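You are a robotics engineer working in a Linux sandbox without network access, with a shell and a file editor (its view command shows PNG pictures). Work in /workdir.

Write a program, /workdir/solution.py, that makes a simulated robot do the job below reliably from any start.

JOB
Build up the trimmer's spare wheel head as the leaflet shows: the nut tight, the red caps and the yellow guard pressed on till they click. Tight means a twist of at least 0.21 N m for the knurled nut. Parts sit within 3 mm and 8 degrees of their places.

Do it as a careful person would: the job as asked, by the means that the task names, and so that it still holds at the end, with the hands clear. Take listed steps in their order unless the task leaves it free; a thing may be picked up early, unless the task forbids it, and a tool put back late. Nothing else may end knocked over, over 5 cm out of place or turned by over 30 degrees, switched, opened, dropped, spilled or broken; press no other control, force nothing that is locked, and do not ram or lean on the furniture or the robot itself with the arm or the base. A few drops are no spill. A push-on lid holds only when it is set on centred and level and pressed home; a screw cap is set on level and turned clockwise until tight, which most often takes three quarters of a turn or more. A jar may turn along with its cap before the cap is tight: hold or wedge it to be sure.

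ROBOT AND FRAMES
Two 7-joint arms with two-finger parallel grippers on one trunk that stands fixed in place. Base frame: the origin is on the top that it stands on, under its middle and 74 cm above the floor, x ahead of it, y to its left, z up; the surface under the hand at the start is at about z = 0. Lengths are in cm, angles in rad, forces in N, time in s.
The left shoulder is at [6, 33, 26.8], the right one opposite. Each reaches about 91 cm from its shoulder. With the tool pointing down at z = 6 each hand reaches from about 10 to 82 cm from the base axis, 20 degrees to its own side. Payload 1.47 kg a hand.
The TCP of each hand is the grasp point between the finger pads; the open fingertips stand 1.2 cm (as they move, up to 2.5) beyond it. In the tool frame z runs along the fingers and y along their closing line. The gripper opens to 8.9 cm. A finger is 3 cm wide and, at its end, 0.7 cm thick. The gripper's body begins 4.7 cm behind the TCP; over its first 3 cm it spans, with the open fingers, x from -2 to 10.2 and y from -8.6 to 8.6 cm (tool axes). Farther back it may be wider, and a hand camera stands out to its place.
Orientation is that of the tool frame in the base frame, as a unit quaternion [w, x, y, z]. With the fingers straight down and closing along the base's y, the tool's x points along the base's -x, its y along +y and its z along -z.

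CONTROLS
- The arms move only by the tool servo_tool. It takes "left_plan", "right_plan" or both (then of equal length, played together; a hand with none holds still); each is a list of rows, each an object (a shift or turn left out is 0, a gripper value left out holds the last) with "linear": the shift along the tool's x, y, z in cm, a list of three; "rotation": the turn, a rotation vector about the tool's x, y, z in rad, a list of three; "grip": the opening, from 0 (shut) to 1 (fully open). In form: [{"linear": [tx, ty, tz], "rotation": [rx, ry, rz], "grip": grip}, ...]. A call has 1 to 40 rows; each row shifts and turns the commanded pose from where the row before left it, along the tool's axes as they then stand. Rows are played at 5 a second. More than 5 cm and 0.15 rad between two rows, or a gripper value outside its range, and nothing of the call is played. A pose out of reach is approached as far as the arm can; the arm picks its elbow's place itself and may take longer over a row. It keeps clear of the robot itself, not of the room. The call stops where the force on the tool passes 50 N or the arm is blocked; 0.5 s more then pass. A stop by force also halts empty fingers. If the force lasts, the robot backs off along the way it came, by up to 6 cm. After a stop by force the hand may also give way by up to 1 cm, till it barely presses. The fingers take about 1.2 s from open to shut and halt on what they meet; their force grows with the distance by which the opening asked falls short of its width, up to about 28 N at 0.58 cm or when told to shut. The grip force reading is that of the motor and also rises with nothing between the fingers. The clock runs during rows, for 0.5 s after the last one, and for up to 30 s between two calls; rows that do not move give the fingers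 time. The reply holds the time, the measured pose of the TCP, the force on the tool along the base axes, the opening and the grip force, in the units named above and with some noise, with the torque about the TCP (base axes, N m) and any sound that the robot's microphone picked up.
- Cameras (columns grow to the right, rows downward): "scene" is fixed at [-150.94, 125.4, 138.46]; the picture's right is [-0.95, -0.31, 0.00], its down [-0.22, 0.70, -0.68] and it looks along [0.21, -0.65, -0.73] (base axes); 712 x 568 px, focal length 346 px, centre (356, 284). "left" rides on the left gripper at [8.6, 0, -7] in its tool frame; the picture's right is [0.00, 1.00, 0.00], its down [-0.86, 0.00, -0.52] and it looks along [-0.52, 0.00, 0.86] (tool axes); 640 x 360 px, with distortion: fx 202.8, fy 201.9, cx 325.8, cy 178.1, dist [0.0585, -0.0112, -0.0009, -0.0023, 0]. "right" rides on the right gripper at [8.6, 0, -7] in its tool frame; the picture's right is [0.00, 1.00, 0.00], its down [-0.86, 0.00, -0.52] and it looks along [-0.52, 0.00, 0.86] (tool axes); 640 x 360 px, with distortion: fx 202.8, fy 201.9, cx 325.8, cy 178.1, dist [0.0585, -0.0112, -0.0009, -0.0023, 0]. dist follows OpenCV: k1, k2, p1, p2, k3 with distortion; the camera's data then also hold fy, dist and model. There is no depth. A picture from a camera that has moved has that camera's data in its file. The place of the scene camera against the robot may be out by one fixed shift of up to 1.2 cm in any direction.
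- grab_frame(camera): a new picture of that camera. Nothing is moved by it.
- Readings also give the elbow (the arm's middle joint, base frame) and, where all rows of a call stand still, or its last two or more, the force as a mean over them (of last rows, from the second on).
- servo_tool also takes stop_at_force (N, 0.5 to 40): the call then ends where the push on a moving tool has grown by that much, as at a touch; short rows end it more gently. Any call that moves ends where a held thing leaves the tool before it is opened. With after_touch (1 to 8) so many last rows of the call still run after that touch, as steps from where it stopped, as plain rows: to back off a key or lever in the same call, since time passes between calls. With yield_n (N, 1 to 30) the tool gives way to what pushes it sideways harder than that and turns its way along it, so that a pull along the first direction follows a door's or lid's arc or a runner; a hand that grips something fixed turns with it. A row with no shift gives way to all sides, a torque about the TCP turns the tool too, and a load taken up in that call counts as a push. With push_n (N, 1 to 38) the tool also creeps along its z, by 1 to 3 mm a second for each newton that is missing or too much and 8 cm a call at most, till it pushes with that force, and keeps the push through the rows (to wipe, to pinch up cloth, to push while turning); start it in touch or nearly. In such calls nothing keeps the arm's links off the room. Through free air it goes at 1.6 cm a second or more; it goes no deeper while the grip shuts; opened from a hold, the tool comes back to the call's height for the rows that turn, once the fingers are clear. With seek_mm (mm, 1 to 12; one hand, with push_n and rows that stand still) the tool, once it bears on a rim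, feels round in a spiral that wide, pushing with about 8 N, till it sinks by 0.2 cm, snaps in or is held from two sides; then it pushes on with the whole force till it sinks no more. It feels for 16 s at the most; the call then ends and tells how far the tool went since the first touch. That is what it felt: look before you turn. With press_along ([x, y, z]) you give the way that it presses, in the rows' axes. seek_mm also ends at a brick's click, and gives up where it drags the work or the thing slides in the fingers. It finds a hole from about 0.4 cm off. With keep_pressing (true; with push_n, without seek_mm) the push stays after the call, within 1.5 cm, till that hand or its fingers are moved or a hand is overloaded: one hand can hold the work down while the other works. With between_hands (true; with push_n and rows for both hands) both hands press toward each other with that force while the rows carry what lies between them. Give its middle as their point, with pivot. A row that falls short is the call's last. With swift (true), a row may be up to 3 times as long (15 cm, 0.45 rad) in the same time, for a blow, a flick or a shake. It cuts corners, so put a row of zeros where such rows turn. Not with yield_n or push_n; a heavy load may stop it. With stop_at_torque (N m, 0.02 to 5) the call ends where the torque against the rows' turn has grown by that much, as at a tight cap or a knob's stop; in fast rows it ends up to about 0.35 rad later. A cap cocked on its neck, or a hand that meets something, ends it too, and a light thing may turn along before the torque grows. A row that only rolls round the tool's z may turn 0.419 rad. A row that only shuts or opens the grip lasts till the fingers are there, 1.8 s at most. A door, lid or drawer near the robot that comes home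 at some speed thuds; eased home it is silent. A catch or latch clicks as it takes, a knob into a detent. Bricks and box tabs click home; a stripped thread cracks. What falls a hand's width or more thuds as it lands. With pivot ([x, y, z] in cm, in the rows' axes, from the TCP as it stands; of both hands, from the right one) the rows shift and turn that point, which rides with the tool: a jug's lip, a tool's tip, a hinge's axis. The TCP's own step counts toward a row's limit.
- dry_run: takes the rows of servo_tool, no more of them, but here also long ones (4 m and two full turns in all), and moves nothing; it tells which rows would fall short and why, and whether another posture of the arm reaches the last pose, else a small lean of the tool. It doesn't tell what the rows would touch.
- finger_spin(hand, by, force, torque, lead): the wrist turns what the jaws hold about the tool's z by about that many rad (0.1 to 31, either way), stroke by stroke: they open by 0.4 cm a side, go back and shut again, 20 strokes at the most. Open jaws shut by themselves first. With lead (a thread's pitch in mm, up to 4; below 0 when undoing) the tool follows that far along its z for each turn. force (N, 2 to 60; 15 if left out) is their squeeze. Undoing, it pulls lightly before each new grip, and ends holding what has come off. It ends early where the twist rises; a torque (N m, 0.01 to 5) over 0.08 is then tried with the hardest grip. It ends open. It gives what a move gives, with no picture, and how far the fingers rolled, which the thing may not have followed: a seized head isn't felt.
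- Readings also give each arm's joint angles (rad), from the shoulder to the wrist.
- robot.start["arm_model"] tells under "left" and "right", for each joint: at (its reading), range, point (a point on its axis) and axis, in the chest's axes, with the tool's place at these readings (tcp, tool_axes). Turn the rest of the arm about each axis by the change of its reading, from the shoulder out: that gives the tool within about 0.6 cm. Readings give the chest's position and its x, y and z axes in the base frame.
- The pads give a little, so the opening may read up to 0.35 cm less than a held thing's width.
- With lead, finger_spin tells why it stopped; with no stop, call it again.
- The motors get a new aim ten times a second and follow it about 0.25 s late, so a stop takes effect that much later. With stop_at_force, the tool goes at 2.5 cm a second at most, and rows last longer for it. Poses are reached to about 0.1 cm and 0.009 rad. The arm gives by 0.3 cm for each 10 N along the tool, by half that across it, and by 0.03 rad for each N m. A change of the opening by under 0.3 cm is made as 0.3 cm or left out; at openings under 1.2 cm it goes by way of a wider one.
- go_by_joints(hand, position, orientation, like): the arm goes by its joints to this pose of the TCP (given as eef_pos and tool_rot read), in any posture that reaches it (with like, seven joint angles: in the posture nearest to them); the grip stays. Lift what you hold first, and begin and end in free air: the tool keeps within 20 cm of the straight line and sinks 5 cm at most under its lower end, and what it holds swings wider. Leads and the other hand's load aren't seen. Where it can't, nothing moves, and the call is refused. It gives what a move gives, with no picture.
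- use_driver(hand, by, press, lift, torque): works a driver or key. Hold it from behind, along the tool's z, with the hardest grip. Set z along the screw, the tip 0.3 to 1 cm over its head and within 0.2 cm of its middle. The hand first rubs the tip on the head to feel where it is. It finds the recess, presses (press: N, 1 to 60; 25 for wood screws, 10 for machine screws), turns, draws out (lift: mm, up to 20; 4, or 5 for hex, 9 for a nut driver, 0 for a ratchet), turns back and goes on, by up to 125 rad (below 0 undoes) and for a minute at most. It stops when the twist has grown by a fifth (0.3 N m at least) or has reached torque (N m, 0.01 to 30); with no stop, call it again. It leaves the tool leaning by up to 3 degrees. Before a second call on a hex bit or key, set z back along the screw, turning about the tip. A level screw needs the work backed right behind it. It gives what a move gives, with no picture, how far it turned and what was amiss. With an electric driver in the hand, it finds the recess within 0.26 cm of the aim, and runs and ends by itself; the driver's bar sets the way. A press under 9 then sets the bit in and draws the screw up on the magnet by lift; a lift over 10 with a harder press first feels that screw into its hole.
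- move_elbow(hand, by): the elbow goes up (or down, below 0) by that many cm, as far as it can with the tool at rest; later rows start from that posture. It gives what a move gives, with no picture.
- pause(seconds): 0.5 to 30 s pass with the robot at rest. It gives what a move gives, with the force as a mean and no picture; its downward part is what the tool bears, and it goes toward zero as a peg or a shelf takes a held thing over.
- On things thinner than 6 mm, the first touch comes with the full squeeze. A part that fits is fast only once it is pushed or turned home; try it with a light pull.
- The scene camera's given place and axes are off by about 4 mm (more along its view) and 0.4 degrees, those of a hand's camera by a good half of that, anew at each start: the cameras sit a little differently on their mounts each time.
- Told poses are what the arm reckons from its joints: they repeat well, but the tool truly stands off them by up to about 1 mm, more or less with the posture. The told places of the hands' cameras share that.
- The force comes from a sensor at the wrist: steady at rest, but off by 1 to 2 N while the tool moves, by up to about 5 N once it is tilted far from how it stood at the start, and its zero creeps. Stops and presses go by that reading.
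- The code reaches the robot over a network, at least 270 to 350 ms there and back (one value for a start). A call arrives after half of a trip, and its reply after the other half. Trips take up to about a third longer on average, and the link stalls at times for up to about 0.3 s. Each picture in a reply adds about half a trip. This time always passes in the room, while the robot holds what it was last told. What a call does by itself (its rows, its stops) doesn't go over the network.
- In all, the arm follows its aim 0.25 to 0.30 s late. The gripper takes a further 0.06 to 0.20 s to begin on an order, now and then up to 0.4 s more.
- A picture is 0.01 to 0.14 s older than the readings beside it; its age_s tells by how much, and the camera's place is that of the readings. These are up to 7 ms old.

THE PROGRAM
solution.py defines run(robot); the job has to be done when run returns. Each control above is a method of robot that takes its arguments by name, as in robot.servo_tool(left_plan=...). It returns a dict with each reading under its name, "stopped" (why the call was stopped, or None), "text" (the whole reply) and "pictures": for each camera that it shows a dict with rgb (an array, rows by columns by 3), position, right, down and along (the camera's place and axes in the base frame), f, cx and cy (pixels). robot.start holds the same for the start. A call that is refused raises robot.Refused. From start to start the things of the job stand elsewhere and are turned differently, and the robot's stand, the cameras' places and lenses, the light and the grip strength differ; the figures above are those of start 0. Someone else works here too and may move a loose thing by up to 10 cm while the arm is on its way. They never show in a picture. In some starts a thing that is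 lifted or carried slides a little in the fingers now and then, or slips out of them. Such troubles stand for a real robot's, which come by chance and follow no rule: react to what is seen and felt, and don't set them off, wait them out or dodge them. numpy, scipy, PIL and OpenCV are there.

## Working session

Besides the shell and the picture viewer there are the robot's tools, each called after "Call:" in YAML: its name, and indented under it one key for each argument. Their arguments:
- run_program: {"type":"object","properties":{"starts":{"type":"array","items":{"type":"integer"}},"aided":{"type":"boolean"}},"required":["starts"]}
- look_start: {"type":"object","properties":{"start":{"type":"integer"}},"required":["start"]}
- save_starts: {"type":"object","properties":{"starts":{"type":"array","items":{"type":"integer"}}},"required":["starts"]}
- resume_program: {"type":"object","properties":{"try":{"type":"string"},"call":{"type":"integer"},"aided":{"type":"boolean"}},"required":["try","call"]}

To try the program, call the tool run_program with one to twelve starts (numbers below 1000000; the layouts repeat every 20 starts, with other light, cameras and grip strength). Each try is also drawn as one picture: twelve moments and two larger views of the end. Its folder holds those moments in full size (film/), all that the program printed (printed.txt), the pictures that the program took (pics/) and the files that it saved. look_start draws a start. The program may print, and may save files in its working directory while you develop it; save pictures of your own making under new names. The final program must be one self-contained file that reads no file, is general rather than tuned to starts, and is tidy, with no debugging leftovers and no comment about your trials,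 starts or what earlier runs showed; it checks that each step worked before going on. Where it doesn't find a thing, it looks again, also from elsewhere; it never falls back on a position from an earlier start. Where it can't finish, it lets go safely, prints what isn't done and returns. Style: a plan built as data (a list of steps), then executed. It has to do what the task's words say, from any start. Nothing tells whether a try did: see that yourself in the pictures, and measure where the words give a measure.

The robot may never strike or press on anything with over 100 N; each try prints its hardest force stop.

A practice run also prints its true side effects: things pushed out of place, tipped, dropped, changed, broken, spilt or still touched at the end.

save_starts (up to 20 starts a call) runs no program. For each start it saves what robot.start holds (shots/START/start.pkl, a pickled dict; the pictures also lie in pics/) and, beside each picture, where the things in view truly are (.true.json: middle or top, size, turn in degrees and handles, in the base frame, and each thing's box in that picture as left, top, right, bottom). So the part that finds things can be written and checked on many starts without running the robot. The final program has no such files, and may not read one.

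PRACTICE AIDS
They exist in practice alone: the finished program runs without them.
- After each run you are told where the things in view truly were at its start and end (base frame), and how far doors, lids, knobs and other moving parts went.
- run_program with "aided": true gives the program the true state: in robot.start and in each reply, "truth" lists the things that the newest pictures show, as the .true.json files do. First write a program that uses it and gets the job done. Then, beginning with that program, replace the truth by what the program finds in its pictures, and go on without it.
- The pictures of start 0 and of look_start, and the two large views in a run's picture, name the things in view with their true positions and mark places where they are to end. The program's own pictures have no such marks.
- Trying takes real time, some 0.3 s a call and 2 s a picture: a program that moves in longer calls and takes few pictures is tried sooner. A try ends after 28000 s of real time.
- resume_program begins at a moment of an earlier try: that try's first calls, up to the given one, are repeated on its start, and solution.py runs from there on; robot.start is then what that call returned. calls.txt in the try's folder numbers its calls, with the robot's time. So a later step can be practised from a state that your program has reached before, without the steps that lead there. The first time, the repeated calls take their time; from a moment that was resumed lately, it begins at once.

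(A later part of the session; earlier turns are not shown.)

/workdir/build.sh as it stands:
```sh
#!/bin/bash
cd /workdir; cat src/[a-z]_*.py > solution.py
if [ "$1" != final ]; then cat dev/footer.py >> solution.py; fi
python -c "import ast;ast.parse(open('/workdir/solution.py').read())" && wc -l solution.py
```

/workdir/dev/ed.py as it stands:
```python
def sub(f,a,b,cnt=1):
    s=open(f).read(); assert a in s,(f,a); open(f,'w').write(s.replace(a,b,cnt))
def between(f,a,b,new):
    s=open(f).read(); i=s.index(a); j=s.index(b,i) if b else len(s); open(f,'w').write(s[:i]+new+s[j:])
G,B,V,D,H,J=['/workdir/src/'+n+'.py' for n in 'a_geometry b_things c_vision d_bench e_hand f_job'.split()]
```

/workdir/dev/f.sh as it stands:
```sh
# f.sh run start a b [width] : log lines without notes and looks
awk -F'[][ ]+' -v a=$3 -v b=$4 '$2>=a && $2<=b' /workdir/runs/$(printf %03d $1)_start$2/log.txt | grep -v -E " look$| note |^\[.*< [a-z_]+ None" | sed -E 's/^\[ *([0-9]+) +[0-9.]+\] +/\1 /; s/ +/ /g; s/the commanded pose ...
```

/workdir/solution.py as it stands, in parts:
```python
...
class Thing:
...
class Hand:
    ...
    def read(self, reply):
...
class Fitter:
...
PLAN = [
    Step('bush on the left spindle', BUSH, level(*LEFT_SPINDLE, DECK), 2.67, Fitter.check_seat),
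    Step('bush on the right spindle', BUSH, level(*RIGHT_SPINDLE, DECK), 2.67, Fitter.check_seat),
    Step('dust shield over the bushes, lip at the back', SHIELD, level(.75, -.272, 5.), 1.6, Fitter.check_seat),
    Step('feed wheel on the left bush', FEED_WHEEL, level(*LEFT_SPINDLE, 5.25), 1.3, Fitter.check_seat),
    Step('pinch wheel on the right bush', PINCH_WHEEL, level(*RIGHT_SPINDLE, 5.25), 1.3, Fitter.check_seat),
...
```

Call:
run_program:
  starts: [104,107,109,111]
  aided: true

```text
start 104: the program ran to its end; ended at 546 s after 346 calls; force stops 0; side effects: none; picture: runs/020_start104/film.png
truly, at the start (base frame, cm): flanged bush middle [44.3, 17.9, 1.0], turned 20.0 degrees; flanged bush middle [34.6, -17.2, 1.9], turned -135.0 degrees; dust shield middle [39.2, 28.8, 2.6], turned 29.0 degrees; spare feed wheel middle [31.4, -27.2, 1.5], turned 57.0 degrees; spare pinch wheel middle [30.0, -14.5, 1.5], turned -92.0 degrees; edge guide middle [25.3, 30.5, 1.7], turned -178.0 degrees; spindle cap middle [37.5, -26.6, 1.7], turned 162.0 degrees; spindle cap middle [31.3, 32.4, 1.7], turned 48.0 degrees; knurled nut middle [25.4, -20.7, 1.7], turned 156.0 degrees; finger guard middle [33.3, 40.7, 3.1], turned 116.0 degrees; wheel head leaflet middle [59.2, 11.0, 13.3], turned -90.0 degrees; head casting middle [33.0, 7.0, 3.7], turned -90.0 degrees; wheel board middle [30.8, -20.3, 0.5], turned -93.0 degrees; guard board middle [32.0, 35.5, 0.8], turned -90.0 degrees
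truly, at the end (base frame, cm): flanged bush middle [33.0, 8.4, 5.6], turned 22.0 degrees; flanged bush middle [33.0, 5.0, 5.6], turned -135.0 degrees; dust shield middle [33.9, 6.8, 6.0], turned -90.0 degrees; spare feed wheel middle [31.4, -27.2, 1.5], turned 57.0 degrees; spare pinch wheel middle [30.0, -14.5, 1.5], turned -92.0 degrees; edge guide middle [28.4, 6.4, 5.4], turned 90.0 degrees; spindle cap middle [37.5, -26.6, 1.7], turned 162.0 degrees; spindle cap middle [31.3, 32.4, 1.7], turned 48.0 degrees; knurled nut middle [25.4, -20.7, 1.7], turned 156.0 degrees; finger guard middle [33.3, 40.7, 3.1], turned 116.0 degrees; guard board middle [32.0, 35.5, 0.8], turned -90.0 degrees; wheel board middle [30.8, -20.3, 0.5], turned -93.0 degrees
293 no edge guide was where it had been seen
end at call 346 time 545.7 cpu 39

start 107: the program ran to its end; ended at 340 s after 204 calls; force stops 1, the hardest at 56 N; side effects: none; picture: runs/020_start107/film.png
truly, at the start (base frame, cm): flanged bush middle [33.6, -18.9, 1.9], turned -109.0 degrees; dust shield middle [37.7, 31.0, 2.6], turned -90.0 degrees; spare feed wheel middle [29.8, -26.3, 1.5], turned 163.0 degrees; spare pinch wheel middle [28.5, -20.6, 1.5], turned -55.0 degrees; edge guide middle [25.9, 41.5, 1.7], turned 0.0 degrees; spindle cap middle [38.5, -19.8, 1.7], turned 107.0 degrees; spindle cap middle [31.7, 33.5, 1.7], turned -120.0 degrees; knurled nut middle [37.9, -26.2, 1.7], turned -3.0 degrees; finger guard middle [36.7, 41.7, 3.1], turned -90.0 degrees; wheel head leaflet middle [59.6, 8.1, 13.3], turned -89.0 degrees; head casting middle [33.0, 7.0, 3.7], turned -90.0 degrees; wheel board middle [33.5, -24.5, 0.5], turned -105.0 degrees; guard board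 middle [32.0, 35.5, 0.8], turned -90.0 degrees
truly, at the end (base frame, cm): flanged bush middle [33.0, 5.0, 5.6], turned -92.0 degrees; flanged bush middle [33.0, 8.5, 5.6], turned -80.0 degrees; dust shield middle [33.9, 6.9, 6.0], turned -90.0 degrees; spare feed wheel middle [29.8, -26.3, 1.5], turned 163.0 degrees; spare pinch wheel middle [28.5, -20.6, 1.5], turned -55.0 degrees; edge guide middle [28.3, 6.5, 5.4], turned 90.0 degrees; spindle cap middle [31.7, 33.5, 1.7], turned -120.0 degrees; knurled nut middle [37.9, -26.2, 1.7], turned -3.0 degrees; guard board middle [32.0, 35.5, 0.8], turned -90.0 degrees; wheel board middle [33.5, -24.5, 0.5], turned -105.0 degrees
end at call 204 time 339.6 cpu 25

start 109: the program ran to its end; ended at 394 s after 228 calls; force stops 0; side effects: none; picture: runs/020_start109/film.png
truly, at the start (base frame, cm): flanged bush middle [38.6, -31.3, 1.9], turned -169.0 degrees; dust shield middle [29.5, 31.6, 1.9], turned -135.0 degrees; spare feed wheel middle [32.1, -38.3, 1.5], turned 45.0 degrees; spare pinch wheel middle [26.9, -25.6, 1.5], turned 118.0 degrees; edge guide middle [26.3, 19.1, 1.7], turned -115.0 degrees; spindle cap middle [34.1, -26.5, 1.7], turned 34.0 degrees; spindle cap middle [32.7, 24.1, 1.7], turned -62.0 degrees; knurled nut middle [38.4, -35.9, 1.7], turned -87.0 degrees; finger guard middle [37.8, 30.0, 3.1], turned -94.0 degrees; head casting middle [33.0, -3.0, 3.7], turned -90.0 degrees; wheel head leaflet middle [57.7, -7.4, 13.3], turned -87.0 degrees; wheel board middle [33.0, -31.5, 0.5], turned -93.0 degrees; guard board middle [32.7, 24.1, 0.8], turned -94.0 degrees
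truly, at the end (base frame, cm): flanged bush middle [33.0, -1.5, 5.6], turned -7.0 degrees; flanged bush middle [33.0, -5.0, 5.6], turned -170.0 degrees; dust shield middle [33.9, -3.2, 6.0], turned -90.0 degrees; spare feed wheel middle [32.1, -38.3, 1.5], turned 45.0 degrees; spare pinch wheel middle [26.9, -25.6, 1.5], turned 118.0 degrees; edge guide middle [28.4, -3.6, 5.4], turned -90.0 degrees; spindle cap middle [34.1, -26.5, 1.7], turned 34.0 degrees; spindle cap middle [32.7, 24.1, 1.7], turned -62.0 degrees; knurled nut middle [38.4, -35.9, 1.7], turned -87.0 degrees; wheel board middle [33.0, -31.5, 0.5], turned -93.0 degrees; guard board middle [32.7, 24.1, 0.8], turned -94.0 degrees
end at call 228 time 394.0 cpu 30

start 111: the program ran to its end; ended at 353 s after 211 calls; force stops 0; side effects: none; picture: runs/020_start111/film.png
truly, at the start (base frame, cm): flanged bush middle [34.2, 14.1, 1.0], turned 26.0 degrees; flanged bush middle [28.4, -28.3, 1.9], turned 90.0 degrees; dust shield middle [31.5, 26.8, 2.6], turned -94.0 degrees; spare feed wheel middle [22.5, -32.5, 1.5], turned -90.0 degrees; spare pinch wheel middle [33.3, -25.8, 1.5], turned -178.0 degrees; edge guide middle [24.4, 33.4, 1.7], turned 17.0 degrees; spindle cap middle [20.5, -19.5, 1.7], turned -90.0 degrees; knurled nut middle [21.2, -26.3, 1.7], turned 162.0 degrees; finger guard middle [30.6, 37.3, 3.1], turned 85.0 degrees; wheel head leaflet middle [53.0, 4.1, 13.3], turned -84.0 degrees; head casting middle [28.0, 2.0, 3.7], turned -90.0 degrees; wheel board middle [27.0, -26.5, 0.5], turned -90.0 degrees; guard board middle [26.0, 31.6, 0.8], turned -94.0 degrees
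truly, at the end (base frame, cm): flanged bush middle [28.0, 3.4, 5.6], turned 31.0 degrees; flanged bush middle [28.0, 0.0, 5.6], turned 77.0 degrees; dust shield middle [28.9, 1.7, 6.0], turned -89.0 degrees; spare feed wheel middle [22.5, -32.5, 1.5], turned -90.0 degrees; spare pinch wheel middle [33.3, -25.8, 1.5], turned -178.0 degrees; edge guide middle [23.4, 1.4, 5.4], turned -90.0 degrees; spindle cap middle [20.5, -19.5, 1.7], turned -90.0 degrees; spindle cap middle [19.2, 34.9, 1.7], turned -116.0 degrees; knurled nut middle [21.2, -26.3, 1.7], turned 162.0 degrees; guard board middle [26.0, 31.6, 0.8], turned -94.0 degrees; wheel board middle [27.0, -26.5, 0.5], turned -90.0 degrees
end at call 211 time 353.1 cpu 30
```

```bash
cd /workdir; python dev/topples.py 20 | cut -c1-330; grep -h -B3 -A2 "stops so far: 1" runs/020_start107/log.txt | head -8 | cut -c1-330; grep -c "NOT TOPPLED" runs/020*/log.txt; dev/f.sh 20 104 280 300 150 | grep -E "inspect|PRINT|TOPP"
```

```text
104 
 286 guide -97 @28,51: !293 was where it had been  [303 12,43 t0/180 sd28] [323 16,56 t0/180 sd0] OK
107 
 120 shield -90 @40,51: [129 42,50 t13/14 sd0] OK
 167 guide -82 @27,53: [182 32,50 t0/180 sd0] OK
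109 
 121 shield -87 @36,39: [136 37,36 t9/10 sd0] OK
 179 guide -76 @30,41: [190 30,42 t90/90 sd-72] [210 30,48 t0/0 sd0] OK
111 
 121 shield -80 @42,45: [136 44,40 t2/0 sd0] OK
 176 guide -84 @28,47: [191 31,44 t13/13 sd0] OK
[160  265.9]    l servo 3  T([25.89 40.87  5.26] y-89.5 l[-0.2 -0.5]) F [0.6, -0.1, -0.5] gap 2.59 j [-0.5 -0.6  0.2  1.1] 
[160  265.9] < close_on None cpu0.1 
[162  270.8]    l servo 17  P([29.51 50.39 14.04] y-49.2 t97.4) F [1.2, 0.0, -0.1] gap 2.59 j [-1.9 -0.9  2.   2.3] 
[163  272.4]    l servo 2  T([29.08 50.82  8.  ] y-49.4 l[ 1.5 75.6]) F [-0.6, 0.1, 4.6] gap 2.59 j [-2.  -0.9  2.1  2.4] ['stops so far: 1, the hardest at 56 N', 'stopped in row 2 (left hand): the force on the tool passed its limit at 56 N (the readings are from after the stop); the commanded pose is now the measured one']
[164  274.8]    l servo 1  T([29.01 50.86  7.94] y-49.6 l[ 1.6 75. ]) F [0.7, -0.1, 0.8] gap 5.57 j [-2.  -0.9  2.1  2.4] ['stops so far: 1, the hardest at 56 N']
[165  276.7]    l servo 5  T([29.   50.86  7.94] y-49.6 l[ 1.6 75. ]) F [0.8, -0.1, 0.7] gap 5.57 j [-2.  -0.9  2.1  2.4] ['stops so far: 1, the hardest at 56 N']
[166  278.1]    l servo 2  T([29.3  50.71 15.93] y-49.3 l[ 1.5 76.2]) F [1.5, -0.2, 0.6] gap 5.57 j [-1.8 -0.7  1.8  2.3] ['stops so far: 1, the hardest at 56 N']
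[167  281.1]    l servo 11  T([29.32 50.67 15.96] y-49.5 l[0.1 0. ]) F [0.5, 0.2, 0.2] gap 5.57 j [-1.  -0.6  0.4  1.4] ['stops so far: 1, the hardest at 56 N']
runs/020_start104/log.txt:1
runs/020_start107/log.txt:0
runs/020_start109/log.txt:0
runs/020_start111/log.txt:0
286 TOPPLED edge guide -97 <edge guide [28.455 51.4 11.959] y-48.9 t116.6 s1.00>
286 > inspect [left <edge guide [28.455 51.4 0. ] y-48.9 t0.0 s1.00>]
293 PRINT edge guide on stud and dowel, point to the wheels: no edge guide was where it had been seen
294 > inspect [left <edge guide [11.57 42.832 0. ] y8.8 t0.0 s0.75>]
300 < inspect [<edge guide [11.722 42.878 0.022] y9.0 t0.1 s0.76> [v297 v300]] cpu1.4 
```

```bash
cd /workdir; tail -22 runs/017_start67/solution.py | cut -c1-220; for s in 104 109 111; do t=$(grep "TOPPLED dust" runs/019_start$s/log.txt | sed -E 's/^\[ *[0-9]+ +([0-9.]+)\].*/\1/'); echo $s $t; grep -E " $t s" runs/019_start$s/calls.txt; done
```

```text
def run(robot):
    def show(r): print(r['time'], r['right_eef_pos'], r['right_finger_gap'], r['right_contact_force'], [l[:200] for l in r['text'].split('\n') if not l.startswith(('time', 'left_', 'right_', 'chest'))])
    show(robot.start)
    show(robot.servo_tool(right_plan=[{'grip': 0}]))
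    for i in range(5):
        r = robot.finger_spin(hand='right', by=-25, force=15, torque=.6, lead=-1.); show(r)
        if r['right_finger_gap'] < 3: break
    show(robot.servo_tool(right_plan=[{'linear': [0, 0, -.3]}] * 5, stop_at_force=8))
104 321.2
185 321.2 s servo_tool
109 280.2
166 280.2 s servo_tool
111 313.5
190 313.5 s servo_tool
```

```bash
cd /workdir; cat > dev/resume.py <<'E'


# ================================================================ DEV: resume with the first DONE steps counted as mounted
_run2, _survey = run, Fitter.survey
def _sv(self):
    self.bench.mounted += [Thing(s.kind, s.seat) for s in _DONE]
    _survey(self)
Fitter.survey = _sv
def run(robot):
    global _DONE
    _DONE = PLAN[:DONE]; PLAN[:] = PLAN[DONE:LAST]
    robot.start['pictures'] = {h: robot.grab_frame(camera=h)['pictures'][h] for h in ('left', 'right')}
    _run2(robot)
E
./build.sh; cat dev/resume.py >> solution.py; echo "DONE, LAST = 2, 3" >> solution.py
```

```text
1720 solution.py
```

Call:
resume_program:
  try: "019_start109"
  call: 166
  aided: true

```text
start 109: the program ran to its end; ended at 285 s after 4 calls; force stops 0; side effects: none; picture: runs/021_start109/film.png
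truly, at the start (base frame, cm): flanged bush middle [38.6, -31.3, 1.9], turned -169.0 degrees; dust shield middle [29.5, 31.6, 1.9], turned -135.0 degrees; spare feed wheel middle [32.1, -38.3, 1.5], turned 45.0 degrees; spare pinch wheel middle [26.9, -25.6, 1.5], turned 118.0 degrees; edge guide middle [26.3, 19.1, 1.7], turned -115.0 degrees; spindle cap middle [34.1, -26.5, 1.7], turned 34.0 degrees; spindle cap middle [32.7, 24.1, 1.7], turned -62.0 degrees; knurled nut middle [38.4, -35.9, 1.7], turned -87.0 degrees; finger guard middle [37.8, 30.0, 3.1], turned -94.0 degrees; head casting middle [33.0, -3.0, 3.7], turned -90.0 degrees; wheel head leaflet middle [57.7, -7.4, 13.3], turned -87.0 degrees; wheel board middle [33.0, -31.5, 0.5], turned -93.0 degrees; guard board middle [32.7, 24.1, 0.8], turned -94.0 degrees
truly, at the end (base frame, cm): dust shield middle [26.9, 46.5, 0.2], turned 118.0 degrees; spare feed wheel middle [32.1, -38.3, 1.5], turned 45.0 degrees; spare pinch wheel middle [26.9, -25.6, 1.5], turned 118.0 degrees; knurled nut middle [38.4, -35.9, 1.7], turned -87.0 degrees; wheel board middle [33.0, -31.5, 0.5], turned -93.0 degrees; guard board middle [32.7, 24.1, 0.8], turned -94.0 degrees
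rn [thing for thing in self.things if thing is not but] + [ROBOT_BODY]
                               ^^^^^^^^^^^
  File "solution.py", line 732, in things
    return [thing for thing in (self.leaflet, self.casting, *self.boards, *self.loose, *self.fitted) if thing]
                                                                                        ^^^^^^^^^^^
  File "solution.py", line 728, in fitted
    return [Thing(part.kind, self.casting.pose @ part.pose) for part in self.mounted]
                             ^^^^^^^^^^^^^^^^^
AttributeError: 'NoneType' object has no attribute 'pose'

end at call 2 time 284.5 cpu 1
```

Call:
resume_program:
  try: "019_start104"
  call: 185
  aided: true

```text
start 104: the program ran to its end; ended at 325 s after 4 calls; force stops 0; side effects: none; picture: runs/022_start104/film.png
truly, at the start (base frame, cm): flanged bush middle [44.3, 17.9, 1.0], turned 20.0 degrees; flanged bush middle [34.6, -17.2, 1.9], turned -135.0 degrees; dust shield middle [39.2, 28.8, 2.6], turned 29.0 degrees; spare feed wheel middle [31.4, -27.2, 1.5], turned 57.0 degrees; spare pinch wheel middle [30.0, -14.5, 1.5], turned -92.0 degrees; edge guide middle [25.3, 30.5, 1.7], turned -178.0 degrees; spindle cap middle [37.5, -26.6, 1.7], turned 162.0 degrees; spindle cap middle [31.3, 32.4, 1.7], turned 48.0 degrees; knurled nut middle [25.4, -20.7, 1.7], turned 156.0 degrees; finger guard middle [33.3, 40.7, 3.1], turned 116.0 degrees; wheel head leaflet middle [59.2, 11.0, 13.3], turned -90.0 degrees; head casting middle [33.0, 7.0, 3.7], turned -90.0 degrees; wheel board middle [30.8, -20.3, 0.5], turned -93.0 degrees; guard board middle [32.0, 35.5, 0.8], turned -90.0 degrees
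truly, at the end (base frame, cm): dust shield middle [35.3, -41.0, 0.2], turned 66.0 degrees; spare feed wheel middle [31.4, -27.2, 1.5], turned 57.0 degrees; edge guide middle [25.3, 30.5, 1.7], turned -178.0 degrees; spindle cap middle [37.5, -26.6, 1.7], turned 162.0 degrees; finger guard middle [33.3, 40.7, 3.1], turned 116.0 degrees; guard board middle [32.0, 35.5, 0.8], turned -90.0 degrees; wheel board middle [30.8, -20.3, 0.5], turned -93.0 degrees
rn [thing for thing in self.things if thing is not but] + [ROBOT_BODY]
                               ^^^^^^^^^^^
  File "solution.py", line 732, in things
    return [thing for thing in (self.leaflet, self.casting, *self.boards, *self.loose, *self.fitted) if thing]
                                                                                        ^^^^^^^^^^^
  File "solution.py", line 728, in fitted
    return [Thing(part.kind, self.casting.pose @ part.pose) for part in self.mounted]
                             ^^^^^^^^^^^^^^^^^
AttributeError: 'NoneType' object has no attribute 'pose'

end at call 2 time 325.2 cpu 1
```

```bash
cd /workdir; python - <<'E'
exec(open('dev/ed.py').read())
between('dev/resume.py',"_run2, _survey","def run(",'''_run2, _fc = run, Fitter.find_casting
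def _sv(self, hand):
    _fc(self, hand)
    self.bench.mounted = self.bench.mounted or [Thing(s.kind, s.seat) for s in _DONE]
Fitter.find_casting = _sv
''')
E
./build.sh; cat dev/resume.py >> solution.py; echo "DONE, LAST = 2, 3" >> solution.py
```

```text
1720 solution.py
```

Call:
resume_program:
  try: "019_start109"
  call: 166
  aided: true

```text
start 109: the program ran to its end; ended at 462 s after 115 calls; force stops 0; side effects: none; picture: runs/023_start109/film.png
truly, at the start (base frame, cm): flanged bush middle [38.6, -31.3, 1.9], turned -169.0 degrees; dust shield middle [29.5, 31.6, 1.9], turned -135.0 degrees; spare feed wheel middle [32.1, -38.3, 1.5], turned 45.0 degrees; spare pinch wheel middle [26.9, -25.6, 1.5], turned 118.0 degrees; edge guide middle [26.3, 19.1, 1.7], turned -115.0 degrees; spindle cap middle [34.1, -26.5, 1.7], turned 34.0 degrees; spindle cap middle [32.7, 24.1, 1.7], turned -62.0 degrees; knurled nut middle [38.4, -35.9, 1.7], turned -87.0 degrees; finger guard middle [37.8, 30.0, 3.1], turned -94.0 degrees; head casting middle [33.0, -3.0, 3.7], turned -90.0 degrees; wheel head leaflet middle [57.7, -7.4, 13.3], turned -87.0 degrees; wheel board middle [33.0, -31.5, 0.5], turned -93.0 degrees; guard board middle [32.7, 24.1, 0.8], turned -94.0 degrees
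truly, at the end (base frame, cm): flanged bush middle [33.0, -5.0, 5.6], turned 118.0 degrees; flanged bush middle [33.0, -1.6, 5.6], turned -168.0 degrees; dust shield middle [33.9, -3.3, 6.0], turned -90.0 degrees; spare feed wheel middle [32.1, -38.3, 1.5], turned 45.0 degrees; spare pinch wheel middle [26.9, -25.6, 1.5], turned 118.0 degrees; edge guide middle [26.3, 19.1, 1.7], turned -115.0 degrees; spindle cap middle [32.7, 24.1, 1.7], turned -62.0 degrees; knurled nut middle [38.4, -35.9, 1.7], turned -87.0 degrees; finger guard middle [37.8, 30.0, 3.1], turned -94.0 degrees; wheel board middle [33.0, -31.5, 0.5], turned -93.0 degrees; guard board middle [32.7, 24.1, 0.8], turned -94.0 degrees
70 no dust shield was where it had been seen
end at call 113 time 461.6 cpu 18
```

```bash
cd /workdir && cat build.sh && ./build.sh && wc -l solution.py src/*.py && ls
```

```text
#!/bin/bash
cd /workdir; cat src/[a-z]_*.py > solution.py
if [ "$1" != final ]; then cat dev/footer.py >> solution.py; fi
python -c "import ast;ast.parse(open('/workdir/solution.py').read())" && wc -l solution.py
1720 solution.py
  1720 solution.py
   221 src/a_geometry.py
   109 src/b_things.py
   346 src/c_vision.py
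   217 src/d_bench.py
   215 src/e_hand.py
   531 src/f_job.py
  3359 total
build.sh
dev
log.txt
pics
runs
shots
solution.py
src
src_v1
src_v2
src_v3
start0
```

Call:
run_program:
  starts: [120,121,122,123,124,125,126,127,128,129]

```text
start 120: the program ran to its end; ended at 790 s after 374 calls; force stops 0; side effects: none; picture: runs/024_start120/film.png
truly, at the start (base frame, cm): flanged bush middle [36.7, -26.3, 1.9], turned -84.0 degrees; dust shield middle [35.9, 30.3, 2.6], turned 82.0 degrees; spare feed wheel middle [36.1, -20.1, 1.5], turned -166.0 degrees; spare pinch wheel middle [36.3, -14.9, 1.5], turned -94.0 degrees; edge guide middle [28.5, 29.9, 1.7], turned 104.0 degrees; spindle cap middle [27.5, -15.3, 1.7], turned -151.0 degrees; spindle cap middle [28.5, 38.7, 1.7], turned 148.0 degrees; knurled nut middle [29.9, -20.0, 1.7], turned -94.0 degrees; finger guard middle [35.1, 42.3, 3.1], turned -92.0 degrees; wheel board middle [30.3, -20.5, 0.5], turned -94.0 degrees; wheel head leaflet middle [59.8, 8.2, 13.3], turned -91.0 degrees; head casting middle [33.0, 7.0, 3.7], turned -90.0 degrees; guard board middle [30.2, 36.3, 0.8], turned -92.0 degrees
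truly, at the end (base frame, cm): dust shield middle [33.7, 6.7, 6.0], turned -90.0 degrees; spare feed wheel middle [33.0, 8.5, 5.9], turned 109.0 degrees; edge guide middle [28.4, 6.4, 5.4], turned -90.0 degrees; knurled nut middle [27.2, 6.4, 7.0], turned 117.0 degrees; finger guard middle [36.2, 7.0, 6.8], turned -90.0 degrees; guard board middle [30.2, 36.3, 0.8], turned -92.0 degrees; wheel board middle [30.3, -20.5, 0.5], turned -94.0 degrees
191 the spindle cap was not between the fingers
231 no spindle cap was where it had been seen
end at call 374 time 789.7 cpu 55

start 121: the program ran to its end; ended at 1420 s after 717 calls; force stops 0; side effects: none; picture: runs/024_start121/film.png
truly, at the start (base frame, cm): flanged bush middle [35.3, -38.2, 1.9], turned -92.0 degrees; spare feed wheel middle [34.6, -32.7, 1.5], turned -112.0 degrees; spare pinch wheel middle [29.4, -26.5, 1.5], turned -82.0 degrees; edge guide middle [30.1, 31.9, 1.7], turned 89.0 degrees; spindle cap middle [32.8, 22.1, 1.7], turned 10.0 degrees; finger guard middle [36.5, 29.7, 3.1], turned 95.0 degrees; wheel head leaflet middle [56.9, 1.7, 13.3], turned -95.0 degrees; wheel board middle [29.6, -31.4, 0.5], turned -92.0 degrees; head casting middle [33.0, -3.0, 3.7], turned -90.0 degrees; guard board middle [32.0, 25.5, 0.8], turned -90.0 degrees
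truly, at the end (base frame, cm): dust shield middle [33.7, -3.3, 6.0], turned -91.0 degrees; edge guide middle [28.4, -3.6, 5.4], turned -90.0 degrees; finger guard middle [36.2, -3.0, 6.8], turned -90.0 degrees; wheel board middle [29.6, -31.4, 0.5], turned -92.0 degrees; guard board middle [32.0, 25.5, 0.8], turned -90.0 degrees
110 the flanged bush slid in the fingers
252 the spindle cap slid in the fingers
342 the edge guide was not between the fingers
355 the edge guide was not between the fingers
371 the edge guide was not between the fingers
387 the edge guide was not between the fingers
403 the edge guide was not between the fingers
419 the edge guide was not between the fingers
435 the edge guide was not between the fingers
451 the edge guide was not between the fingers
493 the edge guide slid in the fingers
590 the finger guard was not between the fingers
603 the finger guard was not between the fingers
625 the finger guard slid in the fingers
672 the finger guard did not go on
end at call 717 time 1419.5 cpu 101

start 122: the program ran to its end; ended at 782 s after 370 calls; force stops 0; side effects: none; picture: runs/024_start122/film.png
truly, at the start (base frame, cm): flanged bush middle [40.2, 29.6, 1.0], turned -80.0 degrees; flanged bush middle [26.3, -11.0, 1.9], turned -173.0 degrees; dust shield middle [28.4, 38.5, 2.3], turned -178.0 degrees; spare feed wheel middle [20.7, -23.2, 1.5], turned 122.0 degrees; spare pinch wheel middle [31.8, -10.1, 1.5], turned -85.0 degrees; edge guide middle [20.8, 37.3, 1.7], turned 31.0 degrees; spindle cap middle [27.7, -23.0, 1.7], turned 99.0 degrees; spindle cap middle [24.5, 45.5, 1.7], turned -126.0 degrees; knurled nut middle [30.4, -14.9, 1.7], turned -158.0 degrees; finger guard middle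 [31.7, 46.7, 3.1], turned -90.0 degrees; wheel board middle [26.9, -16.6, 0.5], turned -85.0 degrees; wheel head leaflet middle [53.0, 7.2, 13.3], turned -89.0 degrees; head casting middle [28.0, 12.0, 3.7], turned -90.0 degrees; guard board middle [27.0, 40.5, 0.8], turned -90.0 degrees
truly, at the end (base frame, cm): dust shield middle [28.8, 11.8, 6.0], turned -90.0 degrees; knurled nut middle [22.2, 11.4, 7.0], turned -159.0 degrees; finger guard middle [31.2, 12.0, 6.8], turned -90.0 degrees; guard board middle [27.0, 40.5, 0.8], turned -90.0 degrees; wheel board middle [26.9, -16.6, 0.5], turned -85.0 degrees; head casting middle [28.0, 12.0, 3.7], turned -90.0 degrees
164 the pinch wheel slipped out of the fingers
274 the edge guide slipped out of the fingers
end at call 370 time 781.9 cpu 48

start 123: the program ran to its end; ended at 850 s after 408 calls; force stops 0; side effects: none; picture: runs/024_start123/film.png
truly, at the start (base frame, cm): flanged bush middle [11.6, 9.7, 1.0], turned -102.0 degrees; flanged bush middle [20.3, -33.4, 1.9], turned 145.0 degrees; dust shield middle [33.0, 26.9, 2.6], turned -88.0 degrees; spare feed wheel middle [20.3, -23.7, 1.5], turned -4.0 degrees; spare pinch wheel middle [32.9, -21.8, 1.5], turned 8.0 degrees; edge guide middle [21.3, 29.5, 1.7], turned -88.0 degrees; spindle cap middle [24.3, -30.3, 1.7], turned -10.0 degrees; spindle cap middle [23.8, 34.7, 1.7], turned -112.0 degrees; knurled nut middle [25.3, -22.5, 1.7], turned 168.0 degrees; finger guard middle [29.2, 37.1, 3.1], turned -177.0 degrees; wheel head leaflet middle [53.5, -1.3, 13.3], turned -90.0 degrees; head casting middle [28.0, 2.0, 3.7], turned -90.0 degrees; guard board middle [27.1, 31.2, 0.8], turned -88.0 degrees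; wheel board middle [27.0, -26.5, 0.5], turned -90.0 degrees
truly, at the end (base frame, cm): dust shield middle [28.7, 1.8, 6.0], turned -90.0 degrees; spare feed wheel middle [28.0, 3.4, 5.9], turned -109.0 degrees; spare pinch wheel middle [28.0, 0.1, 5.9], turned 70.0 degrees; edge guide middle [23.4, 1.5, 5.4], turned -90.0 degrees; spindle cap middle [28.0, 0.0, 7.4], turned 18.0 degrees; spindle cap middle [28.0, 3.5, 7.4], turned 128.0 degrees; knurled nut middle [22.2, 1.4, 7.0], turned 169.0 degrees; finger guard middle [31.2, 2.0, 6.8], turned -90.0 degrees; guard board middle [27.1, 31.2, 0.8], turned -88.0 degrees; wheel board middle [27.0, -26.5, 0.5], turned -90.0 degrees
59 the flanged bush was not between the fingers
end at call 408 time 849.4 cpu 51

start 124: the program ran to its end; ended at 840 s after 381 calls; force stops 0; side effects: none; picture: runs/024_start124/film.png
truly, at the start (base frame, cm): flanged bush middle [44.3, 17.9, 1.0], turned 20.0 degrees; flanged bush middle [34.6, -17.2, 1.9], turned -135.0 degrees; dust shield middle [39.2, 28.8, 2.6], turned 29.0 degrees; spare feed wheel middle [31.4, -27.2, 1.5], turned 57.0 degrees; spare pinch wheel middle [30.0, -14.5, 1.5], turned -92.0 degrees; edge guide middle [25.3, 30.5, 1.7], turned -178.0 degrees; spindle cap middle [37.5, -26.6, 1.7], turned 162.0 degrees; spindle cap middle [31.3, 32.4, 1.7], turned 48.0 degrees; knurled nut middle [25.4, -20.7, 1.7], turned 156.0 degrees; finger guard middle [33.3, 40.7, 3.1], turned 116.0 degrees; head casting middle [33.0, 7.0, 3.7], turned -90.0 degrees; wheel head leaflet middle [59.2, 11.0, 13.3], turned -90.0 degrees; wheel board middle [30.8, -20.3, 0.5], turned -93.0 degrees; guard board middle [32.0, 35.5, 0.8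], turned -90.0 degrees
truly, at the end (base frame, cm): dust shield middle [33.7, 6.8, 6.0], turned -90.0 degrees; spare feed wheel middle [33.0, 8.5, 5.9], turned -61.0 degrees; spare pinch wheel middle [33.0, 5.0, 5.9], turned -35.0 degrees; edge guide middle [28.3, 6.5, 5.4], turned -90.0 degrees; spindle cap middle [33.0, 8.5, 7.4], turned 156.0 degrees; spindle cap middle [33.0, 5.0, 7.4], turned 1.0 degrees; knurled nut middle [27.2, 6.4, 7.0], turned 13.0 degrees; finger guard middle [36.2, 7.0, 6.8], turned -90.0 degrees; guard board middle [32.0, 35.5, 0.8], turned -90.0 degrees; wheel board middle [30.8, -20.3, 0.5], turned -93.0 degrees
84 the flanged bush slipped out of the fingers
end at call 381 time 840.1 cpu 51

start 125: the program ran to its end; ended at 779 s after 351 calls; force stops 0; side effects: none; picture: runs/024_start125/film.png
truly, at the start (base frame, cm): flanged bush middle [32.0, -40.6, 1.9], turned -150.0 degrees; dust shield middle [38.1, 16.6, 2.6], turned 174.0 degrees; spare feed wheel middle [26.5, -41.1, 1.5], turned -96.0 degrees; spare pinch wheel middle [37.0, -37.4, 1.5], turned -105.0 degrees; spindle cap middle [26.3, -36.8, 1.7], turned -179.0 degrees; knurled nut middle [26.1, -32.2, 1.7], turned 47.0 degrees; finger guard middle [35.5, 28.3, 3.1], turned 149.0 degrees; wheel head leaflet middle [58.3, -1.4, 13.3], turned -89.0 degrees; head casting middle [33.0, -8.0, 3.7], turned -90.0 degrees; wheel board middle [31.7, -35.6, 0.5], turned -96.0 degrees; guard board middle [32.0, 20.5, 0.8], turned -90.0 degrees
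truly, at the end (base frame, cm): dust shield middle [33.8, -8.3, 6.0], turned -90.0 degrees; spare feed wheel middle [33.1, -6.6, 5.9], turned 176.0 degrees; spare pinch wheel middle [33.0, -10.0, 5.9], turned -15.0 degrees; edge guide middle [28.4, -8.5, 5.4], turned -90.0 degrees; spindle cap middle [33.0, -6.5, 7.4], turned -136.0 degrees; spindle cap middle [33.0, -10.0, 7.4], turned 44.0 degrees; knurled nut middle [27.2, -8.6, 7.0], turned 128.0 degrees; finger guard middle [36.2, -8.0, 6.8], turned -90.0 degrees; wheel board middle [31.7, -35.6, 0.5], turned -96.0 degrees; guard board middle [32.0, 20.5, 0.8], turned -90.0 degrees
end at call 351 time 779.0 cpu 43

start 126: the program ran to its end; ended at 826 s after 395 calls; force stops 0; side effects: none; picture: runs/024_start126/film.png
truly, at the start (base frame, cm): flanged bush middle [34.7, -18.0, 1.9], turned 31.0 degrees; dust shield middle [37.6, 31.2, 2.6], turned -95.0 degrees; spare feed wheel middle [28.1, -14.8, 1.5], turned -165.0 degrees; spare pinch wheel middle [30.6, -25.8, 1.5], turned 102.0 degrees; edge guide middle [26.1, 34.5, 1.7], turned 129.0 degrees; spindle cap middle [26.5, -19.7, 1.7], turned 148.0 degrees; spindle cap middle [27.3, 40.3, 1.7], turned 110.0 degrees; knurled nut middle [25.6, -27.0, 1.7], turned -111.0 degrees; finger guard middle [34.5, 41.0, 3.1], turned 24.0 degrees; head casting middle [33.0, 7.0, 3.7], turned -90.0 degrees; wheel head leaflet middle [57.9, 8.2, 13.3], turned -87.0 degrees; wheel board middle [29.0, -21.0, 0.5], turned -88.0 degrees; guard board middle [32.2, 36.1, 0.8], turned -95.0 degrees
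truly, at the end (base frame, cm): dust shield middle [33.7, 6.9, 6.0], turned -90.0 degrees; knurled nut middle [27.2, 6.4, 7.0], turned -82.0 degrees; finger guard middle [36.2, 7.0, 6.8], turned -90.0 degrees; guard board middle [32.2, 36.1, 0.8], turned -95.0 degrees; wheel board middle [29.0, -21.0, 0.5], turned -88.0 degrees
end at call 395 time 825.3 cpu 49

start 127: the program ran to its end; ended at 1296 s after 855 calls; force stops 2, the hardest at 50 N; side effects: none; picture: runs/024_start127/film.png
truly, at the start (base frame, cm): flanged bush middle [17.3, 25.0, 1.0], turned -137.0 degrees; flanged bush middle [33.6, -18.9, 1.9], turned -109.0 degrees; dust shield middle [37.7, 31.0, 2.6], turned -90.0 degrees; spare feed wheel middle [29.8, -26.3, 1.5], turned 163.0 degrees; spare pinch wheel middle [28.5, -20.6, 1.5], turned -55.0 degrees; edge guide middle [25.9, 41.5, 1.7], turned 0.0 degrees; spindle cap middle [38.5, -19.8, 1.7], turned 107.0 degrees; spindle cap middle [31.7, 33.5, 1.7], turned -120.0 degrees; knurled nut middle [37.9, -26.2, 1.7], turned -3.0 degrees; finger guard middle [36.7, 41.7, 3.1], turned -90.0 degrees; wheel head leaflet middle [59.6, 8.1, 13.3], turned -89.0 degrees; head casting middle [33.0, 7.0, 3.7], turned -90.0 degrees; wheel board middle [33.5, -24.5, 0.5], turned -105.0 degrees; guard board middle [32.0, 35.5, 0.8], turned -90.0 degrees
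truly, at the end (base frame, cm): dust shield middle [33.7, 6.8, 6.0], turned -90.0 degrees; spare feed wheel middle [33.0, 8.5, 5.9], turned 45.0 degrees; spare pinch wheel middle [30.1, -10.5, 1.4], turned -19.0 degrees; edge guide middle [25.9, 41.5, 1.7], turned 0.0 degrees; spindle cap middle [38.5, -19.8, 1.7], turned 107.0 degrees; spindle cap middle [31.7, 33.5, 1.7], turned -120.0 degrees; knurled nut middle [37.9, -26.2, 1.7], turned -3.0 degrees; finger guard middle [36.7, 41.7, 3.1], turned -90.0 degrees; guard board middle [32.0, 35.5, 0.8], turned -90.0 degrees; wheel board middle [33.5, -24.5, 0.5], turned -105.0 degrees
113 the dust shield slipped out of the fingers
183 the pinch wheel slipped out of the fingers
191 no pinch wheel was where it had been seen
258 no pinch wheel was where it had been seen
325 no pinch wheel was where it had been seen
391 no pinch wheel was where it had been seen
457 no pinch wheel was where it had been seen
523 no pinch wheel was where it had been seen
591 no pinch wheel was where it had been seen
659 no pinch wheel was where it had been seen
725 no pinch wheel was where it had been seen
788 the right hand did not get through
852 the right hand did not get through
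852 the step failed too often
852 ('not done:', 'pinch wheel on the right bush; red cap pressed on the left spindle; red cap pressed on the right spindle; edge guide on stud and dowel, point to the wheels; knurled nut tight on the stud; yellow guard pressed on the rear pins')
end at call 855 time 1295.9 cpu 173

start 128: the program ran to its end; ended at 851 s after 406 calls; force stops 0; side effects: none; picture: runs/024_start128/film.png
truly, at the start (base frame, cm): flanged bush middle [30.2, 24.4, 1.9], turned 12.0 degrees; flanged bush middle [36.4, -26.7, 1.9], turned -11.0 degrees; dust shield middle [37.3, 29.3, 2.6], turned -103.0 degrees; spare feed wheel middle [38.8, -20.9, 1.5], turned 20.0 degrees; spare pinch wheel middle [31.0, -27.3, 1.5], turned 180.0 degrees; edge guide middle [25.4, 33.1, 1.7], turned -15.0 degrees; spindle cap middle [33.3, -15.8, 1.7], turned -64.0 degrees; spindle cap middle [27.7, 42.3, 1.7], turned -103.0 degrees; knurled nut middle [28.3, -16.6, 1.7], turned -90.0 degrees; finger guard middle [33.0, 39.0, 3.1], turned -109.0 degrees; head casting middle [33.0, 7.0, 3.7], turned -90.0 degrees; wheel board middle [33.5, -20.8, 0.5], turned -84.0 degrees; wheel head leaflet middle [59.6, 2.1, 13.3], turned -90.0 degrees; guard board middle [32.7, 35.0, 0.8], turned -103.0 degrees
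truly, at the end (base frame, cm): dust shield middle [33.8, 6.8, 6.0], turned -88.0 degrees; edge guide middle [28.3, 6.4, 5.4], turned -90.0 degrees; knurled nut middle [27.2, 6.4, 7.0], turned 92.0 degrees; finger guard middle [36.2, 7.0, 6.8], turned -90.0 degrees; guard board middle [32.7, 35.0, 0.8], turned -103.0 degrees; wheel board middle [33.5, -20.8, 0.5], turned -84.0 degrees
59 the flanged bush slipped out of the fingers
318 the knurled nut slipped out of the fingers
end at call 406 time 850.5 cpu 57

start 129: the program ran to its end; ended at 710 s after 330 calls; force stops 0; side effects: none; picture: runs/024_start129/film.png
truly, at the start (base frame, cm): flanged bush middle [38.6, -31.3, 1.9], turned -169.0 degrees; dust shield middle [29.5, 31.6, 1.9], turned -135.0 degrees; spare feed wheel middle [32.1, -38.3, 1.5], turned 45.0 degrees; spare pinch wheel middle [26.9, -25.6, 1.5], turned 118.0 degrees; edge guide middle [26.3, 19.1, 1.7], turned -115.0 degrees; spindle cap middle [34.1, -26.5, 1.7], turned 34.0 degrees; spindle cap middle [32.7, 24.1, 1.7], turned -62.0 degrees; knurled nut middle [38.4, -35.9, 1.7], turned -87.0 degrees; finger guard middle [37.8, 30.0, 3.1], turned -94.0 degrees; wheel head leaflet middle [57.7, -7.4, 13.3], turned -87.0 degrees; wheel board middle [33.0, -31.5, 0.5], turned -93.0 degrees; head casting middle [33.0, -3.0, 3.7], turned -90.0 degrees; guard board middle [32.7, 24.1, 0.8], turned -94.0 degrees
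truly, at the end (base frame, cm): dust shield middle [33.7, -3.2, 6.0], turned -90.0 degrees; edge guide middle [28.4, -3.5, 5.4], turned -90.0 degrees; knurled nut middle [27.2, -3.6, 7.0], turned -67.0 degrees; finger guard middle [36.2, -3.0, 6.8], turned -90.0 degrees; wheel board middle [33.0, -31.5, 0.5], turned -93.0 degrees; guard board middle [32.7, 24.1, 0.8], turned -94.0 degrees
end at call 330 time 709.5 cpu 54
```

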